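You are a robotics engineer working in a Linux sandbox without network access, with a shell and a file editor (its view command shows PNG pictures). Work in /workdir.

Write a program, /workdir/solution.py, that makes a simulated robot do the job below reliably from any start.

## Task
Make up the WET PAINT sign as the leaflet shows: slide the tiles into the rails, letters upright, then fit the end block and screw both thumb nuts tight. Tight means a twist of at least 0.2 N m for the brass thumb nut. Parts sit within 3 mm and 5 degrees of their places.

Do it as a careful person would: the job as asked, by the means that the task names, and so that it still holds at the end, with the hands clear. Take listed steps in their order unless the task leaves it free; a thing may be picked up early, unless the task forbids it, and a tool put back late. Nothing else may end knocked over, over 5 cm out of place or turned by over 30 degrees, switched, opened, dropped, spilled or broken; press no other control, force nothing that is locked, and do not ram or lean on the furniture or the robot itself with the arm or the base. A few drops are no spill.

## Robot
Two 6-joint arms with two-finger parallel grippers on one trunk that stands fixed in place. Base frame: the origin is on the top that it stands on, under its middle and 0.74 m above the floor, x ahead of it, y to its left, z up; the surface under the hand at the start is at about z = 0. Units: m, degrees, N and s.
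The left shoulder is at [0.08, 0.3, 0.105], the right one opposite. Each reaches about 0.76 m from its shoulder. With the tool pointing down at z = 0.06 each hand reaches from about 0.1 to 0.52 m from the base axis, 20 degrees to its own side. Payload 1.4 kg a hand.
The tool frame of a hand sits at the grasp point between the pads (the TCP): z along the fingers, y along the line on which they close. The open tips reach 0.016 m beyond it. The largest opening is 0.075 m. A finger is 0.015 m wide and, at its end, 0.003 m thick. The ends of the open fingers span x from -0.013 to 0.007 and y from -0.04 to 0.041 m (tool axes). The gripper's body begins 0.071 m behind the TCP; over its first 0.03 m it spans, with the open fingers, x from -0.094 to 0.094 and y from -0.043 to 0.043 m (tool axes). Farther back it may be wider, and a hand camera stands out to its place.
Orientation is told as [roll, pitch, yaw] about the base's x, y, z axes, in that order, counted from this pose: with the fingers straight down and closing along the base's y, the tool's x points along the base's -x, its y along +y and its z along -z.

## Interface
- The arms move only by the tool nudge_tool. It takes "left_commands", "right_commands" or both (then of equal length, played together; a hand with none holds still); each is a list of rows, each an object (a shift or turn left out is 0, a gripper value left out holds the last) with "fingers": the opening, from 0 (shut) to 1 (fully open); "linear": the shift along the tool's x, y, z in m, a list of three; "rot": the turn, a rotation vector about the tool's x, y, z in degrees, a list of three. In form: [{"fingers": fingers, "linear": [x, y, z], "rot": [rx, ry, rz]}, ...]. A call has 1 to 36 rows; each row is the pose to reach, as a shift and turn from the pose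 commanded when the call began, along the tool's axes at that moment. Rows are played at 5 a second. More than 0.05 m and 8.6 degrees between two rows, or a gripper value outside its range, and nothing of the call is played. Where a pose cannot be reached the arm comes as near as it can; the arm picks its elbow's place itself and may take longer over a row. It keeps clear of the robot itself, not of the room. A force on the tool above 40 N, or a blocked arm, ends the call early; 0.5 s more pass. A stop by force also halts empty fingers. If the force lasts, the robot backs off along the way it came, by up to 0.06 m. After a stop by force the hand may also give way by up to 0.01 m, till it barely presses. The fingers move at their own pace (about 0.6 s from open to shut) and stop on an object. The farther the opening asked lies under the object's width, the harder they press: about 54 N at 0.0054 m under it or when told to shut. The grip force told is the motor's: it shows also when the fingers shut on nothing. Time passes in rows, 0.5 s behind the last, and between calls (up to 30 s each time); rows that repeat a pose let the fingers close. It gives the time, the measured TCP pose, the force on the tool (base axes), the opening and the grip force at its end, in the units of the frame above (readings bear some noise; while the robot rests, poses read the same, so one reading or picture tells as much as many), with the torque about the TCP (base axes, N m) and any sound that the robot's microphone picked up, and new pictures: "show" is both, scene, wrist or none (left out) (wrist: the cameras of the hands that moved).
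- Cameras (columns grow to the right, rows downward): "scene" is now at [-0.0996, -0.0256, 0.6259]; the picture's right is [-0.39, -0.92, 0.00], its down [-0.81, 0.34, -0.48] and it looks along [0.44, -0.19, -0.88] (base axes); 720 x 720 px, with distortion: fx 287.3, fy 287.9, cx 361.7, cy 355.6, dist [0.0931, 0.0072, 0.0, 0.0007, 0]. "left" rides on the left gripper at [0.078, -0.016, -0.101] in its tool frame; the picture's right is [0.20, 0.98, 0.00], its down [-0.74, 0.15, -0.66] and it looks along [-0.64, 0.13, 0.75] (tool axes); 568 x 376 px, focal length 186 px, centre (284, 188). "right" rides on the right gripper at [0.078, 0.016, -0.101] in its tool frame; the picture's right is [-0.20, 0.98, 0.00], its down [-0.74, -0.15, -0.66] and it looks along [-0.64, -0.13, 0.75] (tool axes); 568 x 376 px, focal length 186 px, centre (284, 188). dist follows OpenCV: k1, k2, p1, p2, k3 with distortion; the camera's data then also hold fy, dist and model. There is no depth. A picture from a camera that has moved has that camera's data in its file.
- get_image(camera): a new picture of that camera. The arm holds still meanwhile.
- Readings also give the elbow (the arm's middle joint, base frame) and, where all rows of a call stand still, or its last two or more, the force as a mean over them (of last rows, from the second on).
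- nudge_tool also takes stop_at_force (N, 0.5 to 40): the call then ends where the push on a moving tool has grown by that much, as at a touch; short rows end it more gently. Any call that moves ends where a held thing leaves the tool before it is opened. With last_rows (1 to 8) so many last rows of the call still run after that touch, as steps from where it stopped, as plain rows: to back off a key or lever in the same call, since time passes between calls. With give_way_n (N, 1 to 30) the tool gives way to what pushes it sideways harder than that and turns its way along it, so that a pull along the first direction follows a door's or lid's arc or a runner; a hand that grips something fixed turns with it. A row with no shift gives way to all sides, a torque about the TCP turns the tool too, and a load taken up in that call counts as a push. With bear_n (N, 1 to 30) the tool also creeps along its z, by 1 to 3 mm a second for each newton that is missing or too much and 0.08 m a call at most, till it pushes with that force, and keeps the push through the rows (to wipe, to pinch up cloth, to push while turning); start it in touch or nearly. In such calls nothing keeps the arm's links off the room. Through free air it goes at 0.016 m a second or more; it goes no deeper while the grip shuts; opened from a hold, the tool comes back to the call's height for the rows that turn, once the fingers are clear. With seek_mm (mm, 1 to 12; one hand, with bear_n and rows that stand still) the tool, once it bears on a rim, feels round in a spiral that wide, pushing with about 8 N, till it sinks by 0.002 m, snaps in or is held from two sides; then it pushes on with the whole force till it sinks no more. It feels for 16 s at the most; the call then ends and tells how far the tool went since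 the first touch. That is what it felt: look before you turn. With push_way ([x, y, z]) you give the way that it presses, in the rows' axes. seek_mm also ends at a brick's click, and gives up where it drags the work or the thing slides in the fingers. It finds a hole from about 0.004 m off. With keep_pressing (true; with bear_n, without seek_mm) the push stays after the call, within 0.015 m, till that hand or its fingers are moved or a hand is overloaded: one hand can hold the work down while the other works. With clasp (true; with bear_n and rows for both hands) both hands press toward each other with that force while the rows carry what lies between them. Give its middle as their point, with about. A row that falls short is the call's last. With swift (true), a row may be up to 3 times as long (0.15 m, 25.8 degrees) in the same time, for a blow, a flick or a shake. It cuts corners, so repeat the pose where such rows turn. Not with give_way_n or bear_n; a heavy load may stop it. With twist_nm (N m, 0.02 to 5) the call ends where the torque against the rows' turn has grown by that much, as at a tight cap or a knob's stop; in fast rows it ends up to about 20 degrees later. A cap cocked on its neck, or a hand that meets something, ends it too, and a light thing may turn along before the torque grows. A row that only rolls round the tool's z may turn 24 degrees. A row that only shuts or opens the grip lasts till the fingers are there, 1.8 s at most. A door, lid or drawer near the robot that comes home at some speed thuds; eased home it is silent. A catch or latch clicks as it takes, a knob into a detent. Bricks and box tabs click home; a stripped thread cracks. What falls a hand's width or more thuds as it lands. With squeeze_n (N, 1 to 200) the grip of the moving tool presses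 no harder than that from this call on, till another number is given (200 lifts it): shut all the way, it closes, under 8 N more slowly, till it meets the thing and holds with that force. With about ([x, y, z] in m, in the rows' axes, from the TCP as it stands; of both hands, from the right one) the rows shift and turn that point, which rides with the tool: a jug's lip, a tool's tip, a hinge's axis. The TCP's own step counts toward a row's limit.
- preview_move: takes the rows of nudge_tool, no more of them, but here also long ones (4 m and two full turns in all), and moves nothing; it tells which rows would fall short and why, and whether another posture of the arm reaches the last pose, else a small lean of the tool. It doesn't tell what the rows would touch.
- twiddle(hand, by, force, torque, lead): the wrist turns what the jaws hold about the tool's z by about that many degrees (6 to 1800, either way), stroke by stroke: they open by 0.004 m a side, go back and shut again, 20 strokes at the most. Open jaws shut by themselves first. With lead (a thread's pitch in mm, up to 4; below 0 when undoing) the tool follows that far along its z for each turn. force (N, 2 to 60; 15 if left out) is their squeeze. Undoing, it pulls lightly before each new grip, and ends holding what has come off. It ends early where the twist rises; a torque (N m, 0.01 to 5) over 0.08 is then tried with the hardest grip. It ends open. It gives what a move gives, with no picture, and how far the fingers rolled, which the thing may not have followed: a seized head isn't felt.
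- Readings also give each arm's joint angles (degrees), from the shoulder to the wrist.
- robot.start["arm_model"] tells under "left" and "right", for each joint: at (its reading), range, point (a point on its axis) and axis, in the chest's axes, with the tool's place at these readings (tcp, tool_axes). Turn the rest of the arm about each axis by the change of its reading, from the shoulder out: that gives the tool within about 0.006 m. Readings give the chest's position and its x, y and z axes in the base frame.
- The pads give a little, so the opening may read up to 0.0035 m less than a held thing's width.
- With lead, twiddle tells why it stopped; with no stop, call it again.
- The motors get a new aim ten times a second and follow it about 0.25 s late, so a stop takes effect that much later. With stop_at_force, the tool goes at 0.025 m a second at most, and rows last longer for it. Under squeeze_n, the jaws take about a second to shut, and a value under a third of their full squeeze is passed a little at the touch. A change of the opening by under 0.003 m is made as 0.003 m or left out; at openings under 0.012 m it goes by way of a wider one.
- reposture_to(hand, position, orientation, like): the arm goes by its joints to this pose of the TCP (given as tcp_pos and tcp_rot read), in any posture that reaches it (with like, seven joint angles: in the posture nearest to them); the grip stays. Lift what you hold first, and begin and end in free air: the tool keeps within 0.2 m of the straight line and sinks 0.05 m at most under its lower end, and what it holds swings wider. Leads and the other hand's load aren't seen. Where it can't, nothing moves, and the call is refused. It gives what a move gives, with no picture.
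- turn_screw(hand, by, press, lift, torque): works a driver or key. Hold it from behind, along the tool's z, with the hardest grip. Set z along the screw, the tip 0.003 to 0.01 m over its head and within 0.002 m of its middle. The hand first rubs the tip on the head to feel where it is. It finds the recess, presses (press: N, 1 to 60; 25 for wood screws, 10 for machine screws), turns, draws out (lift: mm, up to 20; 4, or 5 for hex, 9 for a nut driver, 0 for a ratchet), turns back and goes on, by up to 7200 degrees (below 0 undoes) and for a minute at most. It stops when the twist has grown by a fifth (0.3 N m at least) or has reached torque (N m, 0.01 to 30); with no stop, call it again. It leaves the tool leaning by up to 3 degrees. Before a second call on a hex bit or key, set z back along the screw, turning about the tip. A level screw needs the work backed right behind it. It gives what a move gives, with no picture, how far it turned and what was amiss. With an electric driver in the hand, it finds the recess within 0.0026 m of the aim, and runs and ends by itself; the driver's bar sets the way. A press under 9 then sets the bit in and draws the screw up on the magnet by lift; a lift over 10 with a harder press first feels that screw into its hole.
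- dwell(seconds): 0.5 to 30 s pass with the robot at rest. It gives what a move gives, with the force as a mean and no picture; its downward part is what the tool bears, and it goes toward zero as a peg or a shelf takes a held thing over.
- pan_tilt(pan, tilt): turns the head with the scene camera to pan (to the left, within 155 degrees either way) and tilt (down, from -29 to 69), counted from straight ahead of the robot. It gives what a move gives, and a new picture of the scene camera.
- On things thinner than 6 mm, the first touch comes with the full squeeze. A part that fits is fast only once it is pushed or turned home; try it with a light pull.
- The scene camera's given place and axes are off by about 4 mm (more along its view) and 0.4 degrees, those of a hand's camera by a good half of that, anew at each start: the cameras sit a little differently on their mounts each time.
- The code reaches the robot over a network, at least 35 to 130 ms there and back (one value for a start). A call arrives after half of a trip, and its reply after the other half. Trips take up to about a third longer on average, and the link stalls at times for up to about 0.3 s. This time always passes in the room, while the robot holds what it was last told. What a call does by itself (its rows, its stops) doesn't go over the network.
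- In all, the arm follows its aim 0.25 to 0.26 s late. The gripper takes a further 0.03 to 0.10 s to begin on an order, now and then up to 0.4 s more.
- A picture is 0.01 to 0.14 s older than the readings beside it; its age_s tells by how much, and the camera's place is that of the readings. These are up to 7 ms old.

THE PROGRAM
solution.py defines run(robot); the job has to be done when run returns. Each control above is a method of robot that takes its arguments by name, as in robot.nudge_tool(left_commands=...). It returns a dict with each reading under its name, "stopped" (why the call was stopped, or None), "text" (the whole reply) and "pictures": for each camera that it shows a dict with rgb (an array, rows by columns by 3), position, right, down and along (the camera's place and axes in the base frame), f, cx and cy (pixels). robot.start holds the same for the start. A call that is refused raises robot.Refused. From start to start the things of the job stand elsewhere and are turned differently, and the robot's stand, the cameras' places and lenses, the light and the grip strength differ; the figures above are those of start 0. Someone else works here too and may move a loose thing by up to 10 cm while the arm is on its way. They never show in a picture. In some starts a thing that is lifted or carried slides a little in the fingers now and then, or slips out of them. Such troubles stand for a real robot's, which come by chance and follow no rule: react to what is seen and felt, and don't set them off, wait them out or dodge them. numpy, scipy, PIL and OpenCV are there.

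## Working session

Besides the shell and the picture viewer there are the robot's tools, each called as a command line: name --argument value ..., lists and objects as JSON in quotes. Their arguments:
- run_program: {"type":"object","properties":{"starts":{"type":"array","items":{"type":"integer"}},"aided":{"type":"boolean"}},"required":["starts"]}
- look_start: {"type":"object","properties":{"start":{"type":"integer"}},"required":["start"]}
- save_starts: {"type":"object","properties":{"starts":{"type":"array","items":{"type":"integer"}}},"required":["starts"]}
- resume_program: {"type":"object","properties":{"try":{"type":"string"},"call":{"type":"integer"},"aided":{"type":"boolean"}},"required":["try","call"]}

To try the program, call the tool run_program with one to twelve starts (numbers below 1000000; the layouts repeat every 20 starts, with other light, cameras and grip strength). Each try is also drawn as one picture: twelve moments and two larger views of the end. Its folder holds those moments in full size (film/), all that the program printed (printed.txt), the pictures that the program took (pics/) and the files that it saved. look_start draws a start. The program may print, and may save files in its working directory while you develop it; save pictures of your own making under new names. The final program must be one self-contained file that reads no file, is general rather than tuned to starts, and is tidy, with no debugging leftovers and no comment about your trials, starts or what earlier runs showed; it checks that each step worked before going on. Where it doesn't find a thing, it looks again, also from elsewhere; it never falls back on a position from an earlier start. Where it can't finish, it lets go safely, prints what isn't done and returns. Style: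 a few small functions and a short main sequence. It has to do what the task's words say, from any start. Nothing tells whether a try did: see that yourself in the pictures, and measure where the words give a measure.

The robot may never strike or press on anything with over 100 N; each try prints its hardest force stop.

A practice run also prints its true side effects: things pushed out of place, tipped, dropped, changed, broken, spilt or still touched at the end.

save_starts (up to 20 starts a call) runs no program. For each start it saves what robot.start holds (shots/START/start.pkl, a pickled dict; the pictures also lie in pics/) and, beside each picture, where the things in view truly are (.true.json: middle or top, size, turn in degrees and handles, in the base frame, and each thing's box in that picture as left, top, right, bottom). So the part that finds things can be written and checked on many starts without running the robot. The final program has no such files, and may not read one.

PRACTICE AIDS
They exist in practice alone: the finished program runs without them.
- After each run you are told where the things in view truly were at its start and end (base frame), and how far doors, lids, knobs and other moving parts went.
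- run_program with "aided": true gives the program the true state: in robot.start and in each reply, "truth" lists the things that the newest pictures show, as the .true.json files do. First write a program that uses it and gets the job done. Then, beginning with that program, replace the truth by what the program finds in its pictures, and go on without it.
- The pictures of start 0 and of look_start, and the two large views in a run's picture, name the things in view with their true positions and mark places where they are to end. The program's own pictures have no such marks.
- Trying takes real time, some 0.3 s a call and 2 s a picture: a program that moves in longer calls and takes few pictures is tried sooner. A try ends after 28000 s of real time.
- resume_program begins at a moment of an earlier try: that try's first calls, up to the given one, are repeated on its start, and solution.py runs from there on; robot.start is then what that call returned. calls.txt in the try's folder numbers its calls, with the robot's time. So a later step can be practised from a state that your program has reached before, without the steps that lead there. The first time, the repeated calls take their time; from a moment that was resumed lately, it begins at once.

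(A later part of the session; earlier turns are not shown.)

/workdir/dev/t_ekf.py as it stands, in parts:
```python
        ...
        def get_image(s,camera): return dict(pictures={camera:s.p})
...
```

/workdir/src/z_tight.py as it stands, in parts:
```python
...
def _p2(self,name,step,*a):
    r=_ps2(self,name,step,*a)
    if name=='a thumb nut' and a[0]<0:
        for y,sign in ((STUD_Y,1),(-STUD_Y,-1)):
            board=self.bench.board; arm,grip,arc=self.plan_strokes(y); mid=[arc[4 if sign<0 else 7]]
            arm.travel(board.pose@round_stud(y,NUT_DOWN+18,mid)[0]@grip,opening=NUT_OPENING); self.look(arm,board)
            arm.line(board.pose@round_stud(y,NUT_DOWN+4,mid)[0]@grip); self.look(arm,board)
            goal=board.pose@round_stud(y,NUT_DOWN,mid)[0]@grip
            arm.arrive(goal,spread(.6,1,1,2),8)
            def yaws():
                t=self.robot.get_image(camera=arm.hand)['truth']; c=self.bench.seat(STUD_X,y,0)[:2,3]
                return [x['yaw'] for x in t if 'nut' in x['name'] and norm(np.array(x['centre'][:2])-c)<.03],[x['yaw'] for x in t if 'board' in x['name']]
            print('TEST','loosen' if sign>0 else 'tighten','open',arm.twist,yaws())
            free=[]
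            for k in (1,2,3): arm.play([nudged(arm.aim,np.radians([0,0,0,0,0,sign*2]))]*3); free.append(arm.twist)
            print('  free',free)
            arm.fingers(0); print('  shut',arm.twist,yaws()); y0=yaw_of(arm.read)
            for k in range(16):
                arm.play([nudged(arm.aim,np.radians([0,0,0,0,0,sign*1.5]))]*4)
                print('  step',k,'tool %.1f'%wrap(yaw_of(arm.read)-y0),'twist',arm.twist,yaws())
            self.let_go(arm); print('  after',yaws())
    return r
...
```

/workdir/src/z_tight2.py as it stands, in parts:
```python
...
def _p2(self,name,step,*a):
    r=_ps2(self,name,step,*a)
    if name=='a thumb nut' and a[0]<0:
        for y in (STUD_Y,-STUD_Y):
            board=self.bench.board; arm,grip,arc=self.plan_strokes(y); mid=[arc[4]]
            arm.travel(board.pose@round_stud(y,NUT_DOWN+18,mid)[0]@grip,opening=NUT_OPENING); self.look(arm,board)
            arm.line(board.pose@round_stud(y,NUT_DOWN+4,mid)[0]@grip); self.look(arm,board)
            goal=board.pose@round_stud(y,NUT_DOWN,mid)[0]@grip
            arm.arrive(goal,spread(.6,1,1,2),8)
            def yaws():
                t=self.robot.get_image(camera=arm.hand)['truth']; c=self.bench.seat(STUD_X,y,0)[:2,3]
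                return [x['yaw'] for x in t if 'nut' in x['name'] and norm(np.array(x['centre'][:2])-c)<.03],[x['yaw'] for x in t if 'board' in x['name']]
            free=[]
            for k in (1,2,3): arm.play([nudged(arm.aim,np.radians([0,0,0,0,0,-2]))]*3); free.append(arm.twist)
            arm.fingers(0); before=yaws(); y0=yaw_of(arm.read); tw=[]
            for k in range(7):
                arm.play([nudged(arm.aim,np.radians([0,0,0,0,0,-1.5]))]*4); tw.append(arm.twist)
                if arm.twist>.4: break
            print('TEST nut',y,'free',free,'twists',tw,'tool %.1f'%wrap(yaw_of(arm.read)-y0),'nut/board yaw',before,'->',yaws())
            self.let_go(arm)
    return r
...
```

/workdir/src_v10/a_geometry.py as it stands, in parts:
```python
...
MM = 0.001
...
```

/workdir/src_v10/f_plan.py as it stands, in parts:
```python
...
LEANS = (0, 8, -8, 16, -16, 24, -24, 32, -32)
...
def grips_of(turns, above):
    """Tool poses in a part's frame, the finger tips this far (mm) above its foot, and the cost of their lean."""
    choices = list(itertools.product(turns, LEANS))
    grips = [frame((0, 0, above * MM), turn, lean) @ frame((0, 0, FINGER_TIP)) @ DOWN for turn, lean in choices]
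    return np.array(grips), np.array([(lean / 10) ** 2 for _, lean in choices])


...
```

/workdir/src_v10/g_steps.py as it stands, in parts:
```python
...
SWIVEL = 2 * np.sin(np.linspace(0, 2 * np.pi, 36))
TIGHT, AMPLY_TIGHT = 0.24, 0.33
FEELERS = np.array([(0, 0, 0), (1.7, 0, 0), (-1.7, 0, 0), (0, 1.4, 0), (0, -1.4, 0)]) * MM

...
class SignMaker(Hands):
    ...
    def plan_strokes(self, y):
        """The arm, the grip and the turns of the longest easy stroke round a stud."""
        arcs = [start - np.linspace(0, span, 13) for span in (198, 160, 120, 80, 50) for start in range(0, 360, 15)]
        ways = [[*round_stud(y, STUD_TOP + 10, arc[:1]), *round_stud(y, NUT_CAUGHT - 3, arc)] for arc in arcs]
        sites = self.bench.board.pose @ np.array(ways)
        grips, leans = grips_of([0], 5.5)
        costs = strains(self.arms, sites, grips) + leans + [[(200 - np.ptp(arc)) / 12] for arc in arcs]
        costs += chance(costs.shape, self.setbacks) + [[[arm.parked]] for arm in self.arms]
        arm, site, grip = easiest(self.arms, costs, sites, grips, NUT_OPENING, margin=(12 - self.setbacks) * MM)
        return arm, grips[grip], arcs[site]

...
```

```bash
cd /workdir && python3 - <<'EOF'
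import glob,re,collections
rows=[]
for f in sorted(glob.glob('runs/0[4-8]*_start*/out.txt')):
    cur=None
    for l in open(f):
        m=re.match(r' strokes (\w+) lean (\d+) \[(.*)\]',l)
        if m: cur=[f.split('/')[1],m.group(1),int(m.group(2)),m.group(3),[]]; rows.append(cur)
        m=re.match(r'  wring ([-\d.]+)/([-\d.]+)',l)
        if m and cur: cur[4].append(float(m.group(1)))
rows=[r for r in rows if r[4]]
print(len(rows),collections.Counter(r[2] for r in rows))
for r in rows:
    if r[2]>0: print(r)
print(collections.Counter(len(r[4]) for r in rows if r[2]==0))
EOF
grep -n "twist" src/e_arm.py | head -20; sed -n '/def take/,/^$/p' src/e_arm.py; sed -n '/^def grips_of/,/^$/p' src/f_plan.py; ls tmp | tail -30
```

```text
200 Counter({0: 138, 8: 55, 16: 5, 24: 2})
['041_start301', 'right', 8, '   0. -160.', [0.55, 0.47]]
['041_start310', 'left', 8, '  75. -123.', [0.42, 0.42]]
['041_start319', 'right', 8, '120. -40.', [0.46, 0.49]]
['042_start304', 'left', 16, '300. 180.', [0.42, 0.35]]
['042_start307', 'right', 8, '330. 132.', [0.45, 0.49]]
['042_start307', 'left', 8, '195.  75.', [0.46, 0.43]]
['042_start308', 'left', 8, '195.  -3.', [0.43, 0.43]]
['042_start308', 'right', 8, '   0. -198.', [0.44, 0.47]]
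['042_start311', 'right', 8, '225.  27.', [0.45, 0.44]]
['042_start330', 'left', 8, '  75. -123.', [0.45, 0.49]]
['043_start303', 'left', 8, '180. -18.', [0.39, 0.45]]
['044_start317', 'right', 8, '345. 147.', [0.43, 0.49]]
['044_start317', 'left', 8, '210.  12.', [0.34, 0.43]]
['044_start318', 'right', 8, '345. 147.', [0.44, 0.41]]
['044_start323', 'left', 8, '180. -18.', [0.41, 0.43]]
['044_start343', 'left', 8, '180. -18.', [0.47, 0.45]]
['050_start542', 'right', 8, '210.  12.', [0.47, 0.53]]
['050_start542', 'right', 8, '240.  42.', [0.37, 0.43]]
['050_start544', 'left', 16, '330. 132.', [0.43, 0.41]]
['050_start547', 'right', 8, '330. 132.', [0.43, 0.42]]
['050_start547', 'right', 16, '345. 225.', [0.37, 0.43]]
['057_start560', 'right', 8, '  90. -108.', [0.44, 0.44]]
['057_start566', 'right', 8, '180. -18.', [0.45, 0.46]]
['060_start603', 'right', 8, '315. 117.', [0.47, 0.45]]
['060_start604', 'left', 24, '300. 180.', [0.43, 0.61]]
['060_start607', 'right', 8, '315. 117.', [0.5, 0.46]]
['060_start608', 'left', 8, '210.  12.', [0.41, 0.43]]
['060_start608', 'right', 8, '   0. -198.', [0.44, 0.46]]
['060_start611', 'right', 8, '210.  12.', [0.33, 0.43]]
['060_start617', 'right', 8, '345. 147.', [0.44, 0.45]]
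['060_start617', 'left', 8, '210.  12.', [0.32, 0.43]]
['060_start618', 'right', 8, '345. 147.', [0.44, 0.51]]
['061_start610', 'left', 8, '  75. -123.', [0.41, 0.35]]
['061_start611', 'right', 8, '225.  27.', [0.37, 0.48]]
['061_start619', 'right', 8, '120. -40.', [0.45, 0.48]]
['071_start731', 'right', 8, '225.  27.', [0.44, 0.47]]
['071_start739', 'right', 8, '165. -33.', [0.44, 0.66]]
['072_start743', 'left', 8, '180. -18.', [0.52, 0.44]]
['072_start744', 'left', 16, '300. 180.', [0.45, 0.48]]
['072_start747', 'right', 8, '315. 117.', [0.45, 0.49]]
['072_start747', 'left', 8, '195.  75.', [0.45, 0.48]]
['072_start748', 'left', 8, '210.  12.', [0.34, 0.46]]
['072_start748', 'right', 8, '   0. -198.', [0.46, 0.46]]
['072_start750', 'left', 8, '  75. -123.', [0.34, 0.47]]
['072_start757', 'right', 8, '345. 147.', [0.46, 0.47]]
['072_start757', 'left', 8, '210.  12.', [0.45, 0.46]]
['072_start758', 'right', 8, '345. 147.', [0.59, 0.45]]
['076_start761', 'right', 8, '  30. -168.', [0.33, 0.45]]
['076_start763', 'left', 8, '180. -18.', [0.34, 0.52]]
['076_start764', 'left', 16, '300. 180.', [0.46, 0.49]]
['076_start767', 'right', 8, '330. 132.', [0.41, 0.35]]
['076_start767', 'left', 8, '195.  75.', [0.41, 0.41]]
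['076_start768', 'left', 8, '195.  -3.', [0.42, 0.43]]
['076_start768', 'right', 8, '   0. -198.', [0.47, 0.51]]
['080_start823', 'left', 8, '180. -18.', [0.47, 0.47]]
['080_start830', 'left', 8, '  75. -123.', [0.41, 0.43]]
['080_start831', 'right', 8, '225.  27.', [0.46, 0.44]]
['080_start838', 'right', 8, '345. 147.', [0.43, 0.41]]
['086_start904', 'left', 24, '300. 180.', [0.26, 0.56, 0.36]]
['086_start907', 'right', 8, '330. 132.', [0.32, 0.47, 0.45]]
['086_start911', 'right', 8, '225.  27.', [0.46, 0.39]]
['086_start919', 'right', 8, '120. -40.', [0.44, 0.45]]
Counter({2: 135, 1: 2, 3: 1})
33:    The errors are the offsets of the six joints, a twist of the arm's foot and a twist of its flange.
90:            joints = joints + np.linalg.solve(J.T @ J + 1e-6 * np.eye(6), J.T @ twist_between(there, T))
104:        """How the errors twist something that rides on the tool."""
106:        return np.array([twist_between(T, other) for other in others]).T / 1e-6
175:        self.opening, self.twist = reply[self.hand + "_grip_width"], reply[self.hand + "_wrist_torque"][2]
186:        self.rest, self.rest_at = twist_between(self.modelled(self.joints, self.errors), tool), tool[:3, 3]
194:            shift, turn = np.split(twist_between(np.eye(4), inv(self.aim) @ aim), 2)
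200:        """Commands a list of poses, as read. Tells whether a twist stopped them; any other stop is Trouble."""
210:            if reply["stopped"] and "twist_nm" in options and "torque grew" in reply["stopped"]:
229:            steps = np.reshape([twist_between(a, b) for a, b in zip(way, way[1:])], (6, 2, 3))
239:        twist = twist_between(self.pose, goal)
240:        count = int(norm(twist[:3]) / step) + 1
241:        return self.follow([nudged(self.pose, twist * k / count) for k in range(1, count + 1)], **options)
252:        """Creeps to a true pose against the joints' friction and sag; returns the twist that is left."""
254:            if (abs(twist_between(self.pose, goal)) <= within).all():
256:            short = twist_between(self.read, self.forward(self.solve(goal))[0])
257:            lead = twist_between(self.read, self.aim) + 0.9 * short
259:        return twist_between(self.pose, goal)
369:        """How the twists of camera and things hang on the filter's state, and their covariance."""
380:    def update(self, A, prior, twists, cov):
    def take(self, reply):
        """Notes a reply's readings."""
        roll, pitch, yaw = reply[self.hand + "_tcp_rot"]
        self.readings = reply[self.hand + "_joint angles"]
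        self.read = frame(reply[self.hand + "_tcp_pos"], yaw, pitch, roll) @ DOWN
        self.opening, self.twist = reply[self.hand + "_grip_width"], reply[self.hand + "_wrist_torque"][2]
        self.joints = self.inverse(self.read)
        self.carry()

def grips_of(turns, above):
    """Tool poses in a part's frame, the finger tips this far (mm) above its foot, and the cost of their lean."""
    choices = list(itertools.product(turns, LEANS))
    grips = [frame((0, 0, above * MM), turn, lean) @ frame((0, 0, FINGER_TIP)) @ DOWN for turn, lean in choices]
    return np.array(grips), np.array([(lean / 10) ** 2 for _, lean in choices])

hb.py
hw.py
l.png
lay.py
leaf_pose.pkl
leaf_runs.pkl
m.py
m0.png
m1.png
mont.py
nuts.pkl
o.py
p_new.txt
p_old.txt
plan_new.txt
plan_old.txt
pnp.py
q.sh
r0.txt
r1.txt
r116.pkl
rough.pkl
s.sh
sil.py
t_meet.py
tab.py
v.png
v.py
v1.png
v3.py
```

```bash
cd /workdir && grep -n "^116[0-3]\b" runs/086_start904/calls.txt | cut -c1-160; sed -n '1158,1166p' runs/086_start904/calls.txt | cut -c1-160; cat src/a_geometry.py | sed -n '1,60p' | grep -n "def frame" -A8; cat > solution.py <<'EOF'
import numpy as np
from scipy.spatial.transform import Rotation as Ro
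def run(robot):
    def yaw():
        t=robot.get_image(camera='left')['truth']
        return [x['yaw'] for x in t if 'nut' in x['name'] and x['centre'][0]>.44]
    r=robot.start
    print('open',yaw())
    r=robot.nudge_tool(left_commands=[{'fingers':0}])
    print('shut',yaw(),r['left_wrist_torque'])
    for k in range(22):
        R=Ro.from_euler('xyz',r['left_tcp_rot'],degrees=True).as_matrix()@np.diag([-1,1,-1])
        v=(R.T@[0,0,2.0]).tolist()
        r=robot.nudge_tool(left_commands=[{'rot':v}]*8,about=[0,0,0.016])
        print(k,r['left_tcp_rot'],r['left_wrist_torque'],r['left_contact_force'],yaw())
EOF
```

```text
1160:1160 2052.2 s nudge_tool
1161:1161 2053.4 s nudge_tool
1162:1162 2054.4 s nudge_tool
1163:1163 2054.5 s get_image
1158 2049.9 s nudge_tool
1159 2051.1 s nudge_tool
1160 2052.2 s nudge_tool
1161 2053.4 s nudge_tool
1162 2054.4 s nudge_tool
1163 2054.5 s get_image
1164 2055.9 s nudge_tool
1165 2057.2 s nudge_tool
1166 2058.6 s nudge_tool
29:def frame(pos=(0, 0, 0), yaw=0.0, pitch=0.0, roll=0.0):
30-    T = np.eye(4)
31-    T[:3, :3] = Rotation.from_euler("xyz", [roll, pitch, yaw], degrees=True).as_matrix()
32-    T[:3, 3] = pos
33-    return T
34-
35-
36-def rotation(axes):
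37-    return Rotation.from_matrix(np.transpose(axes)).as_matrix()
```

resume_program --try "086_start904" --call 1161 --aided true

```text
start 904: the program ran to its end; ended at 2105 s after 47 calls; force stops 0; side effects: lb block is still touched; lb nut1 is still touched; picture: runs/087_start904/film.png
truly, at the start (base frame, m): railed sign board middle [0.393, -0.105, 0.019], turned 87.0 degrees; diamond tile middle [0.418, 0.169, 0.011], turned -85.0 degrees; letter w tile middle [0.438, -0.38, 0.011], turned -89.0 degrees; letter e tile middle [0.325, 0.252, 0.011], turned -85.0 degrees; letter t tile middle [0.247, 0.155, 0.011], turned -85.0 degrees; diamond tile middle [0.354, -0.457, 0.011], turned -89.0 degrees; letter p tile middle [0.239, 0.244, 0.011], turned -85.0 degrees; letter a tile middle [0.44, -0.455, 0.011], turned -89.0 degrees; letter i tile middle [0.411, 0.259, 0.011], turned -85.0 degrees; letter n tile middle [0.333, 0.162, 0.011], turned -85.0 degrees; letter t tile middle [0.352, -0.382, 0.011], turned -89.0 degrees; end block middle [0.386, -0.533, 0.01], turned -89.0 degrees; brass thumb nut middle [0.247, -0.275, 0.007], turned -129.0 degrees; tile tray middle [0.329, 0.207, 0.007], turned -85.0 degrees; end block tray middle [0.354, -0.46, 0.007], turned -89.0 degrees; wet paint sign leaflet middle [0.623, -0.082, 0.133], turned -90.0 degrees
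truly, at the end (base frame, m): railed sign board middle [0.394, -0.106, 0.019], turned 86.0 degrees; diamond tile middle [0.352, -0.192, 0.021], turned 86.0 degrees; letter w tile middle [0.355, -0.148, 0.021], turned 86.0 degrees; letter e tile middle [0.358, -0.104, 0.021], turned 86.0 degrees; letter t tile middle [0.36, -0.06, 0.021], turned 86.0 degrees; diamond tile middle [0.363, -0.016, 0.021], turned 86.0 degrees; letter p tile middle [0.424, -0.196, 0.021], turned 87.0 degrees; letter a tile middle [0.427, -0.152, 0.021], turned 87.0 degrees; letter i tile middle [0.43, -0.109, 0.021], turned 87.0 degrees; letter n tile middle [0.432, -0.065, 0.021], turned 87.0 degrees; letter t tile middle [0.435, -0.021, 0.021], turned 87.0 degrees; end block middle [0.403, 0.03, 0.02], turned -94.0 degrees; brass thumb nut middle [0.329, 0.035, 0.033], turned 168.0 degrees; brass thumb nut middle [0.476, 0.025, 0.033], turned -131.0 degrees; wet paint sign leaflet middle [0.623, -0.082, 0.133], turned -90.0 degrees; tile tray middle [0.329, 0.207, 0.007], turned -85.0 degrees
open [-160.0]
shut [-160.0] [0.18, 0.07, -0.05]
0 [-0.3, -25.7, -17.8] [0.12, -0.06, -0.21] [-0.5, 0.7, 0.1] [-160.0]
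1 [-0.3, -25.7, -17.2] [0.03, 0.01, -0.38] [-1.3, 1.0, 0.8] [-160.0]
2 [-0.3, -25.2, -15.1] [-0.08, -0.02, -0.46] [-2.0, 1.7, -0.4] [-159.0]
3 [-0.4, -25.3, -12.5] [-0.11, -0.03, -0.4] [-2.0, 3.4, 1.0] [-159.0]
4 [-0.4, -25.1, -10.5] [0.09, -0.03, -0.36] [-1.5, 1.7, -0.3] [-159.0]
5 [-0.5, -25.4, -8.2] [-0.02, -0.03, -0.31] [-0.5, 1.1, 0.9] [-159.0]
6 [-0.6, -25.2, -6.1] [-0.26, -0.04, -0.3] [-0.9, 2.9, 0.5] [-159.0]
7 [-0.7, -25.2, -3.3] [0.02, -0.07, -0.14] [-2.3, 2.4, -0.5] [-157.0]
8 [-0.7, -25.1, -0.9] [-0.03, -0.07, -0.06] [-1.6, 3.3, 0.0] [-155.0]
9 [-0.6, -25.1, 0.9] [-0.16, -0.09, -0.12] [-2.8, 1.2, -0.4] [-153.0]
10 [-0.7, -25.3, 2.8] [-0.08, -0.01, -0.15] [-1.5, 2.1, -0.2] [-151.0]
11 [-0.7, -25.0, 5.3] [-0.08, 0.15, -0.09] [2.6, -0.8, 0.9] [-149.0]
12 [-0.7, -25.2, 6.8] [-0.07, -0.01, -0.14] [-1.3, 0.9, 0.1] [-148.0]
13 [-0.7, -25.3, 9.2] [-0.23, -0.03, -0.14] [-2.0, 1.1, 0.6] [-145.0]
14 [-0.7, -25.0, 11.5] [-0.1, -0.05, -0.1] [-1.7, 2.8, -0.1] [-143.0]
15 [-0.8, -25.3, 13.3] [-0.13, -0.06, -0.1] [-2.0, 2.6, -0.7] [-142.0]
16 [-0.7, -25.2, 15.4] [-0.11, 0.03, -0.1] [-0.7, 2.7, 0.0] [-140.0]
17 [-0.6, -25.0, 17.3] [-0.25, -0.03, -0.13] [0.8, 0.8, 1.0] [-138.0]
18 [-0.7, -25.2, 19.0] [-0.09, 0.02, -0.06] [-2.1, 2.3, 0.0] [-137.0]
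19 [-0.6, -25.1, 21.4] [-0.31, -0.13, -0.1] [-1.8, 3.3, -0.4] [-134.0]
20 [-0.7, -25.4, 23.4] [-0.12, -0.04, -0.1] [-2.1, 1.9, 0.4] [-133.0]
21 [-0.6, -25.2, 25.6] [-0.31, -0.12, -0.07] [-2.5, 3.3, -0.3] [-131.0]
```

```bash
cd /workdir && cat > tmp/exp.py <<'EOF'
import numpy as np
from scipy.spatial.transform import Rotation as Ro
def run(robot):
    S={'r':robot.start}
    def yaw():
        t=robot.get_image(camera='left')['truth']
        return [x['yaw'] for x in t if 'nut' in x['name'] and x['centre'][0]>.44]
    def R(): return Ro.from_euler('xyz',S['r']['left_tcp_rot'],degrees=True).as_matrix()@np.diag([-1,1,-1])
    def shift(v):
        S['r']=r=robot.nudge_tool(left_commands=[{'linear':(R().T@np.array(v)/1000).tolist()}]*5)
        print('shift',v,r['left_tcp_pos'],r['left_contact_force'])
    def fing(f):
        S['r']=r=robot.nudge_tool(left_commands=[{'fingers':f}]); print('fingers',f,r['left_grip_width'],yaw())
    def turn(a,n):
        for k in range(n):
            S['r']=r=robot.nudge_tool(left_commands=[{'rot':(R().T@[0,0,a]).tolist()}]*8,about=[0,0,0.016])
            print(' ',a,'z',r['left_tcp_pos'][2],'yaw',r['left_tcp_rot'][2],'T',r['left_wrist_torque'][2],r['left_contact_force'],yaw())
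    PLAN
EOF
sed 's/    PLAN/    shift([0,0,4]); fing(0); turn(-2,9); fing(.56); fing(0); turn(2,18)/' tmp/exp.py > solution.py
```

```text
(no output)
```

resume_program --try "086_start904" --call 1161 --aided true

```text
start 904: the program ran to its end; ended at 2119 s after 61 calls; force stops 0; side effects: lb nut1 is still touched; picture: runs/088_start904/film.png
truly, at the start (base frame, m): railed sign board middle [0.393, -0.105, 0.019], turned 87.0 degrees; diamond tile middle [0.418, 0.169, 0.011], turned -85.0 degrees; letter w tile middle [0.438, -0.38, 0.011], turned -89.0 degrees; letter e tile middle [0.325, 0.252, 0.011], turned -85.0 degrees; letter t tile middle [0.247, 0.155, 0.011], turned -85.0 degrees; diamond tile middle [0.354, -0.457, 0.011], turned -89.0 degrees; letter p tile middle [0.239, 0.244, 0.011], turned -85.0 degrees; letter a tile middle [0.44, -0.455, 0.011], turned -89.0 degrees; letter i tile middle [0.411, 0.259, 0.011], turned -85.0 degrees; letter n tile middle [0.333, 0.162, 0.011], turned -85.0 degrees; letter t tile middle [0.352, -0.382, 0.011], turned -89.0 degrees; end block middle [0.386, -0.533, 0.01], turned -89.0 degrees; brass thumb nut middle [0.247, -0.275, 0.007], turned -129.0 degrees; tile tray middle [0.329, 0.207, 0.007], turned -85.0 degrees; end block tray middle [0.354, -0.46, 0.007], turned -89.0 degrees; wet paint sign leaflet middle [0.623, -0.082, 0.133], turned -90.0 degrees
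truly, at the end (base frame, m): railed sign board middle [0.394, -0.106, 0.019], turned 86.0 degrees; diamond tile middle [0.352, -0.192, 0.021], turned 86.0 degrees; letter w tile middle [0.355, -0.148, 0.021], turned 86.0 degrees; letter e tile middle [0.358, -0.104, 0.021], turned 86.0 degrees; letter t tile middle [0.36, -0.06, 0.021], turned 86.0 degrees; diamond tile middle [0.363, -0.016, 0.021], turned 86.0 degrees; letter p tile middle [0.424, -0.196, 0.021], turned 87.0 degrees; letter a tile middle [0.427, -0.152, 0.021], turned 87.0 degrees; letter i tile middle [0.43, -0.108, 0.021], turned 87.0 degrees; letter n tile middle [0.433, -0.065, 0.021], turned 87.0 degrees; letter t tile middle [0.435, -0.021, 0.021], turned 87.0 degrees; end block middle [0.403, 0.03, 0.02], turned -94.0 degrees; brass thumb nut middle [0.329, 0.035, 0.033], turned 168.0 degrees; brass thumb nut middle [0.476, 0.026, 0.033], turned -158.0 degrees; wet paint sign leaflet middle [0.623, -0.082, 0.133], turned -90.0 degrees; tile tray middle [0.329, 0.207, 0.007], turned -85.0 degrees
shift [0, 0, 4] [0.473, 0.0255, 0.0464] [-0.9, 1.9, -0.9]
fingers 0 0.0254 [-160.0]
  -2 z 0.0477 yaw -19.5 T 0.03 [-0.2, 0.2, 0.7] [-160.0]
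  -2 z 0.0477 yaw -20.7 T 0.16 [-1.1, 0.2, -0.3] [-160.0]
  -2 z 0.0477 yaw -22.0 T 0.28 [1.0, -1.5, 1.0] [-160.0]
  -2 z 0.0476 yaw -23.5 T 0.35 [-1.9, 0.2, 0.0] [-160.0]
  -2 z 0.0477 yaw -25.3 T 0.4 [1.5, -2.0, 1.0] [-160.0]
  -2 z 0.0475 yaw -26.6 T 0.5 [-1.7, 0.7, 0.7] [-160.0]
  -2 z 0.0476 yaw -28.3 T 0.53 [0.6, -2.3, 1.4] [-160.0]
  -2 z 0.0473 yaw -30.8 T 0.53 [1.6, -3.8, 0.3] [-160.0]
  -2 z 0.0472 yaw -33.2 T 0.36 [-0.4, -1.2, -0.6] [-160.0]
fingers 0.56 0.0417 [-160.0]
fingers 0 0.0257 [-160.0]
  2 z 0.0475 yaw -35.5 T -0.14 [1.0, -2.2, 0.5] [-160.0]
  2 z 0.0473 yaw -33.9 T -0.29 [2.2, -0.2, 0.4] [-160.0]
  2 z 0.0473 yaw -31.5 T -0.19 [-0.8, 0.9, -0.6] [-160.0]
  2 z 0.0476 yaw -29.2 T -0.18 [-1.6, 1.4, 0.0] [-160.0]
  2 z 0.0477 yaw -27.0 T -0.14 [-0.8, 2.2, -0.1] [-160.0]
  2 z 0.0475 yaw -25.5 T -0.23 [0.3, 1.9, 0.5] [-160.0]
  2 z 0.0475 yaw -24.0 T -0.28 [-0.9, -0.5, -0.1] [-159.0]
  2 z 0.0475 yaw -22.3 T -0.3 [-1.5, 0.5, -0.3] [-159.0]
  2 z 0.0476 yaw -20.8 T -0.45 [0.2, 1.0, -0.3] [-159.0]
  2 z 0.0476 yaw -19.2 T -0.48 [0.4, 1.5, 0.3] [-159.0]
  2 z 0.0478 yaw -17.4 T -0.51 [5.0, -1.0, 1.1] [-159.0]
  2 z 0.0477 yaw -15.0 T -0.45 [-1.0, 1.3, -1.0] [-159.0]
  2 z 0.0477 yaw -12.7 T -0.41 [-1.7, 2.1, 0.5] [-158.0]
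  2 z 0.0477 yaw -10.7 T -0.38 [-1.6, 2.6, 0.0] [-158.0]
  2 z 0.0476 yaw -8.2 T -0.37 [-2.1, 1.5, -0.5] [-158.0]
  2 z 0.0476 yaw -6.0 T -0.29 [1.5, 0.4, -0.3] [-158.0]
  2 z 0.0476 yaw -3.4 T -0.2 [-1.7, 0.6, 0.0] [-158.0]
  2 z 0.0476 yaw -1.0 T -0.23 [-1.6, 3.5, -0.4] [-158.0]
```

```bash
cd /workdir && cp tmp/final_v10.py solution.py; grep -n "FINGER_TIP\|LEANS\|^FINGER\|NUT" src/a_geometry.py src/b_parts.py src/c_vision.py src/e_arm.py src/f_plan.py | cut -c1-200; grep -n -i -A14 "def nut" src/b_parts.py; sed -n '1,200p' src/f_plan.py
```

```text
src/b_parts.py:11:FINGER_CUTS = ((-35, -39.6, 9.4, 12.7), (-20.8, -32.3, 9.4, 7.6), (-2.8, -20.4, 7.1, 4.9),
src/e_arm.py:7:FULL_OPENING, FINGER_TIP, CARRY_HEIGHT = 75 * MM, 16 * MM, 70 * MM
src/e_arm.py:143:            turned[:3, 3] += FINGER_TIP * (T[:3, 2] - turned[:3, 2])
src/f_plan.py:5:LEANS = (0, 8, -8, 16, -16, 24, -24, 32, -32)
src/f_plan.py:12:    choices = list(itertools.product(turns, LEANS))
src/f_plan.py:13:    grips = [frame((0, 0, above * MM), turn, lean) @ frame((0, 0, FINGER_TIP)) @ DOWN for turn, lean in choices]


# ---------------------------------------------------------------- choosing hand, grip and way

LEANS = (0, 8, -8, 16, -16, 24, -24, 32, -32)
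RELAY_COST, ROBOT_FRONT, FAR_OUT = 8, 0.115, 0.43
PLAY = np.array([16, 8, 50]) * MM


def grips_of(turns, above):
    """Tool poses in a part's frame, the finger tips this far (mm) above its foot, and the cost of their lean."""
    choices = list(itertools.product(turns, LEANS))
    grips = [frame((0, 0, above * MM), turn, lean) @ frame((0, 0, FINGER_TIP)) @ DOWN for turn, lean in choices]
    return np.array(grips), np.array([(lean / 10) ** 2 for _, lean in choices])


def chance(shape, setbacks):
    """Extra costs that make a repeated attempt differ from the one before."""
    return np.random.default_rng(setbacks).random(shape) * 2 * setbacks


def across(grip):
    """Whether a grip closes along the part's x."""
    return abs(grip[..., 0, 1]) > 0.7


def crowding(part, grip, opening, things):
    """The cost of bringing the fingers close to other things, as they come down open and shut on the part."""
    shut, wide_open = part.shape.size[0 if across(grip) else 1] / 2 / MM + 3, opening / 2 / MM
    points = [(x, side * y, z) for z, x0, x1, thick in FINGER_CUTS for x in np.linspace(x0, x1, 3)
              for y in np.linspace(shut, wide_open + thick + 2, 4) for side in (-1, 1)]
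    gap = clearance(apply(part.pose @ grip, np.array(points) * MM), [t for t in things if t is not part]).min()
    return max(5 - gap / MM, 0) ** 2 / 2


def strains(arms, sites, grips):
    """The worst strain along each site's poses, by arm, site and grip."""
    return np.array([arm.strain(sites[:, :, None] @ grips).max(1) for arm in arms])


def free_spots(part, things):
    """Places on the bare table between the arms with room for the part and the fingers: from above, then down."""
    spots = np.array([frame((x, y, 0), yaw) for x in np.arange(0.14, FAR_OUT, 0.02)
                      for y in np.arange(-0.24, 0.25, 0.02) for yaw in range(0, 360, 30)])
    outline = apply(spots, part.foot(1.1, 3) + (0, 0, 2 * MM))
    clear = clearance(outline, [t for t in things if t is not part]).min(1) > 20 * MM
    spots = spots[clear & (outline[..., 0].min(1) > ROBOT_FRONT)]
    return np.stack([raised(spots, 20 * MM), spots], 1)


def easiest(arms, costs, sites, grips, width, source=None, openings=None, margin=6 * MM):
    """The cheapest arm, site and grip that keep clear of the robot itself; the other arm is parked for it.

    The fingers are width apart at the sites. Choices that turn out to be barred there become infinite in costs.
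    """
    known, doubts = {}, np.zeros_like(costs)

    def can(arm, poses, opening):
        key = arm.hand, poses.tobytes(), opening
        if key not in known:
            known[key] = arm.can(poses, opening, margin)
        return known[key]

    while np.isfinite(costs.min()) and len(known) < 400:
        a, site, grip = np.unravel_index((costs + doubts).argmin(), costs.shape)
        arms[1 - a].park()
        if source is not None and not can(arms[a], source @ grips[grip], openings[grip]):
            costs[a, :, grip] = np.inf
        elif not can(arms[a], sites[site] @ grips[grip], width):
            costs[a, site, (grips == grips[grip]).all((1, 2))] = np.inf
            doubts[a, site] += 0.3
        else:
            return arms[a], site, grip
        doubts[a] += 0.3
    raise Trouble("no hand reaches the place")


def plan_move(arms, things, part, places, setbacks):
    """Arm, grip and opening that take a part to one of the places, or to a spot from which a hand can.

    Also returns the index of that place or the pose of that spot. After setbacks the choice varies.
    """
    turns = {"nut": range(0, 360, 30), "block": (90, 270)}.get(part.kind, range(0, 360, 90))
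    grips, leans = grips_of(turns, 5.5 if part.kind in ("nut", "block") else 4.5)
    width, fitting = part.shape.size[0], across(grips) | (part.kind == "nut")
    source = np.array([raised(part.pose, 15 * MM), part.pose])
    take = strains(arms, source[None], grips) + leans + np.where(fitting, 0, 5)
    sites, put = places, strains(arms, places, grips) + np.where(fitting, leans, np.inf)
    if setbacks or (take + put).min() > 2:
        finisher, place, last = easiest(arms, put, places, grips, width)
        spots, k = free_spots(part, things), arms.index(finisher)
        there = strains(arms, spots, grips)
        onward = there[k, :, last, None] + put[k, place, last] + leans[last] + RELAY_COST
        sites, put = [*places, *spots], np.concatenate([put, there + leans + onward], 1)
    openings = np.minimum(np.where(fitting, *part.shape.size[:2])[:, None] + PLAY, FULL_OPENING).ravel()
    grips, costs = grips.repeat(len(PLAY), 0), (take + put).repeat(len(PLAY), 2)
    costs += [crowding(part, *choice, things) + k % len(PLAY) for k, choice in enumerate(zip(grips, openings))]
    costs += chance((2, 1, len(grips)), setbacks) + chance((len(sites), 1), setbacks) / 3
    arm, site, grip = easiest(arms, costs, sites, grips, width, source, openings, (6 - setbacks) * MM)
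    return arm, grips[grip], openings[grip], (site if site < len(places) else sites[site][1])
```

```bash
cd /workdir && sed -n 1,20p src/b_parts.py; grep -n -i "nut" src/b_parts.py | cut -c1-220; grep -n -B1 -A12 '"nut"' src/b_parts.py | sed -n 1,70p
```

```text
# ---------------------------------------------------------------- the parts (outlines in mm)

TABLE, WOOD, RAIL, BROWN, FACE, FLANK, RED, TRAY, BRASS, STEEL, HOLE, HAND = range(12)
COLOURS = np.array([(165, 165, 160), (195, 145, 85), (50, 52, 56), (80, 50, 35), (235, 235, 232), (165, 165, 160),
                    (185, 35, 40), (220, 190, 125), (200, 150, 40), (170, 170, 175), (30, 22, 16), (45, 45, 45)], float)
DECK, RAIL_TOP, STUD_TOP, BLOCK_HEIGHT = 13.6, 20.8, 38.0, 12.0
STOP_X, RAIL_END, STUD_X, STUD_Y, ROW_Y, TILE_WIDTH = -111.6, 111.5, 136.5, 74.1, 36.1, 44.1
ROWS = (("*WET*", ROW_Y), ("PAINT", -ROW_Y))
STOCK = list(ROWS[0][0] + ROWS[1][0]) + ["block", "nut", "nut", "back"]
# Sections through a finger in the tool's frame: z, the two ends of x, the thickness.
FINGER_CUTS = ((-35, -39.6, 9.4, 12.7), (-20.8, -32.3, 9.4, 7.6), (-2.8, -20.4, 7.1, 4.9),
               (9.2, -11.2, 7.7, 2.5), (16.7, -3.4, 7.7, 0.3))
SYMMETRY = {"back": 180, "*": 180, "I": 180, "N": 180, "block": 180, "nut": 1}


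def box(x0, x1, y0, y1):
    return [(x0, y0), (x1, y0), (x1, y1), (x0, y1)]


def disc(x, y, radius, corners=12):
9:STOCK = list(ROWS[0][0] + ROWS[1][0]) + ["block", "nut", "nut", "back"]
13:SYMMETRY = {"back": 180, "*": 180, "I": 180, "N": 180, "block": 180, "nut": 1}
116:SHAPES["nut"] = Shape([(disc(0, 0, 6.5), 0, 3.8, BRASS, BRASS), (disc(0, 0, 13.15, 32), 3.8, 13.8, BRASS, BRASS),
118:SHAPES["upturned nut"] = Shape([(disc(0, 0, 13.15, 32), 0, 10, BRASS, BRASS), (disc(0, 0, 6.5), 10, 13.8, BRASS, BRASS),
120:SHAPES["standing nut"] = Shape(SHAPES["nut"].prisms + [(disc(0, 0, 2.9), -0.05, 0, HOLE, HOLE)],
8-ROWS = (("*WET*", ROW_Y), ("PAINT", -ROW_Y))
9:STOCK = list(ROWS[0][0] + ROWS[1][0]) + ["block", "nut", "nut", "back"]
10-# Sections through a finger in the tool's frame: z, the two ends of x, the thickness.
11-FINGER_CUTS = ((-35, -39.6, 9.4, 12.7), (-20.8, -32.3, 9.4, 7.6), (-2.8, -20.4, 7.1, 4.9),
12-               (9.2, -11.2, 7.7, 2.5), (16.7, -3.4, 7.7, 0.3))
13:SYMMETRY = {"back": 180, "*": 180, "I": 180, "N": 180, "block": 180, "nut": 1}
14-
15-
16-def box(x0, x1, y0, y1):
17-    return [(x0, y0), (x1, y0), (x1, y1), (x0, y1)]
18-
19-
20-def disc(x, y, radius, corners=12):
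21-    angles = np.arange(corners) * 2 * np.pi / corners
22-    return np.c_[x + radius * np.cos(angles), y + radius * np.sin(angles)]
23-
24-
25-def stroke(bottom_left, bottom_right, top_left, top_right):
--
115-SHAPES["shadow"] = Shape([(box(-2.1, 2.1, -88, 88), 0, 0.05, HOLE, HOLE)])
116:SHAPES["nut"] = Shape([(disc(0, 0, 6.5), 0, 3.8, BRASS, BRASS), (disc(0, 0, 13.15, 32), 3.8, 13.8, BRASS, BRASS),
117-                       (disc(0, 0, 2.9), 13.8, 13.85, HOLE, HOLE)])
118-SHAPES["upturned nut"] = Shape([(disc(0, 0, 13.15, 32), 0, 10, BRASS, BRASS), (disc(0, 0, 6.5), 10, 13.8, BRASS, BRASS),
119-                                (disc(0, 0, 2.9), 13.8, 13.85, HOLE, HOLE)])
120:SHAPES["standing nut"] = Shape(SHAPES["nut"].prisms + [(disc(0, 0, 2.9), -0.05, 0, HOLE, HOLE)],
121-                               lying=frame((0, -8.8 * MM, 13.15 * MM), roll=-90))
122-SHAPES["leaflet"] = Shape([([box(0, 193, -210, 210), box(134, 136, -210, 210)], 0, 265, FACE, FACE)], 8)
123-SHAPES["tray"] = Shape([(box(-115, 115, -140, 140), 0, 4, TRAY, TRAY)]
124-                       + [(box(s * 111, s * 115, -140, 140), 4, 13, TRAY, TRAY) for s in (-1, 1)]
125-                       + [(box(-115, 115, s * 136, s * 140), 4, 13, TRAY, TRAY) for s in (-1, 1)], 12)
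126-
127-
128-class Thing:
129-    """A part, where it is believed to be, and the doubt that has arisen about that since it was last measured."""
130-
131-    def __init__(self, kind, pose=np.eye(4)):
132-        self.kind, self.shape, self.pose = kind, SHAPES[kind], pose
```

```bash
cd /workdir && python3 - <<'EOF'
p='src/g_steps.py'; s=open(p).read()
old="""        grips, leans = grips_of([0], 5.5)
"""
new="""        grips, leans = grips_of([0], 5.5)
        grips[:, 2, 3] += CORNER_DROP * np.maximum(np.abs(LEANS) - 8, 0)
"""
assert s.count(old)==1
s=s.replace(old,new)
old="TIGHT, AMPLY_TIGHT = 0.24, 0.33\n"
new=old+"# How much nearer to the block a finger's corner comes for each degree that the hand leans.\nCORNER_DROP = 0.11 * MM\n"
assert s.count(old)==1
s=s.replace(old,new)
open(p,'w').write(s)
p='src/z_tight2.py'; s=open(p).read()
s=s.replace("for k in range(7):","for k in range(16):").replace("[0,0,0,0,0,-1.5]","[0,0,0,0,0,-2.2]").replace("mid=[arc[4]]","mid=[arc[3]]")
open(p,'w').write(s)
EOF
./mk.sh z_debug.py z_tight2.py
```

```text
1801 solution.py
```

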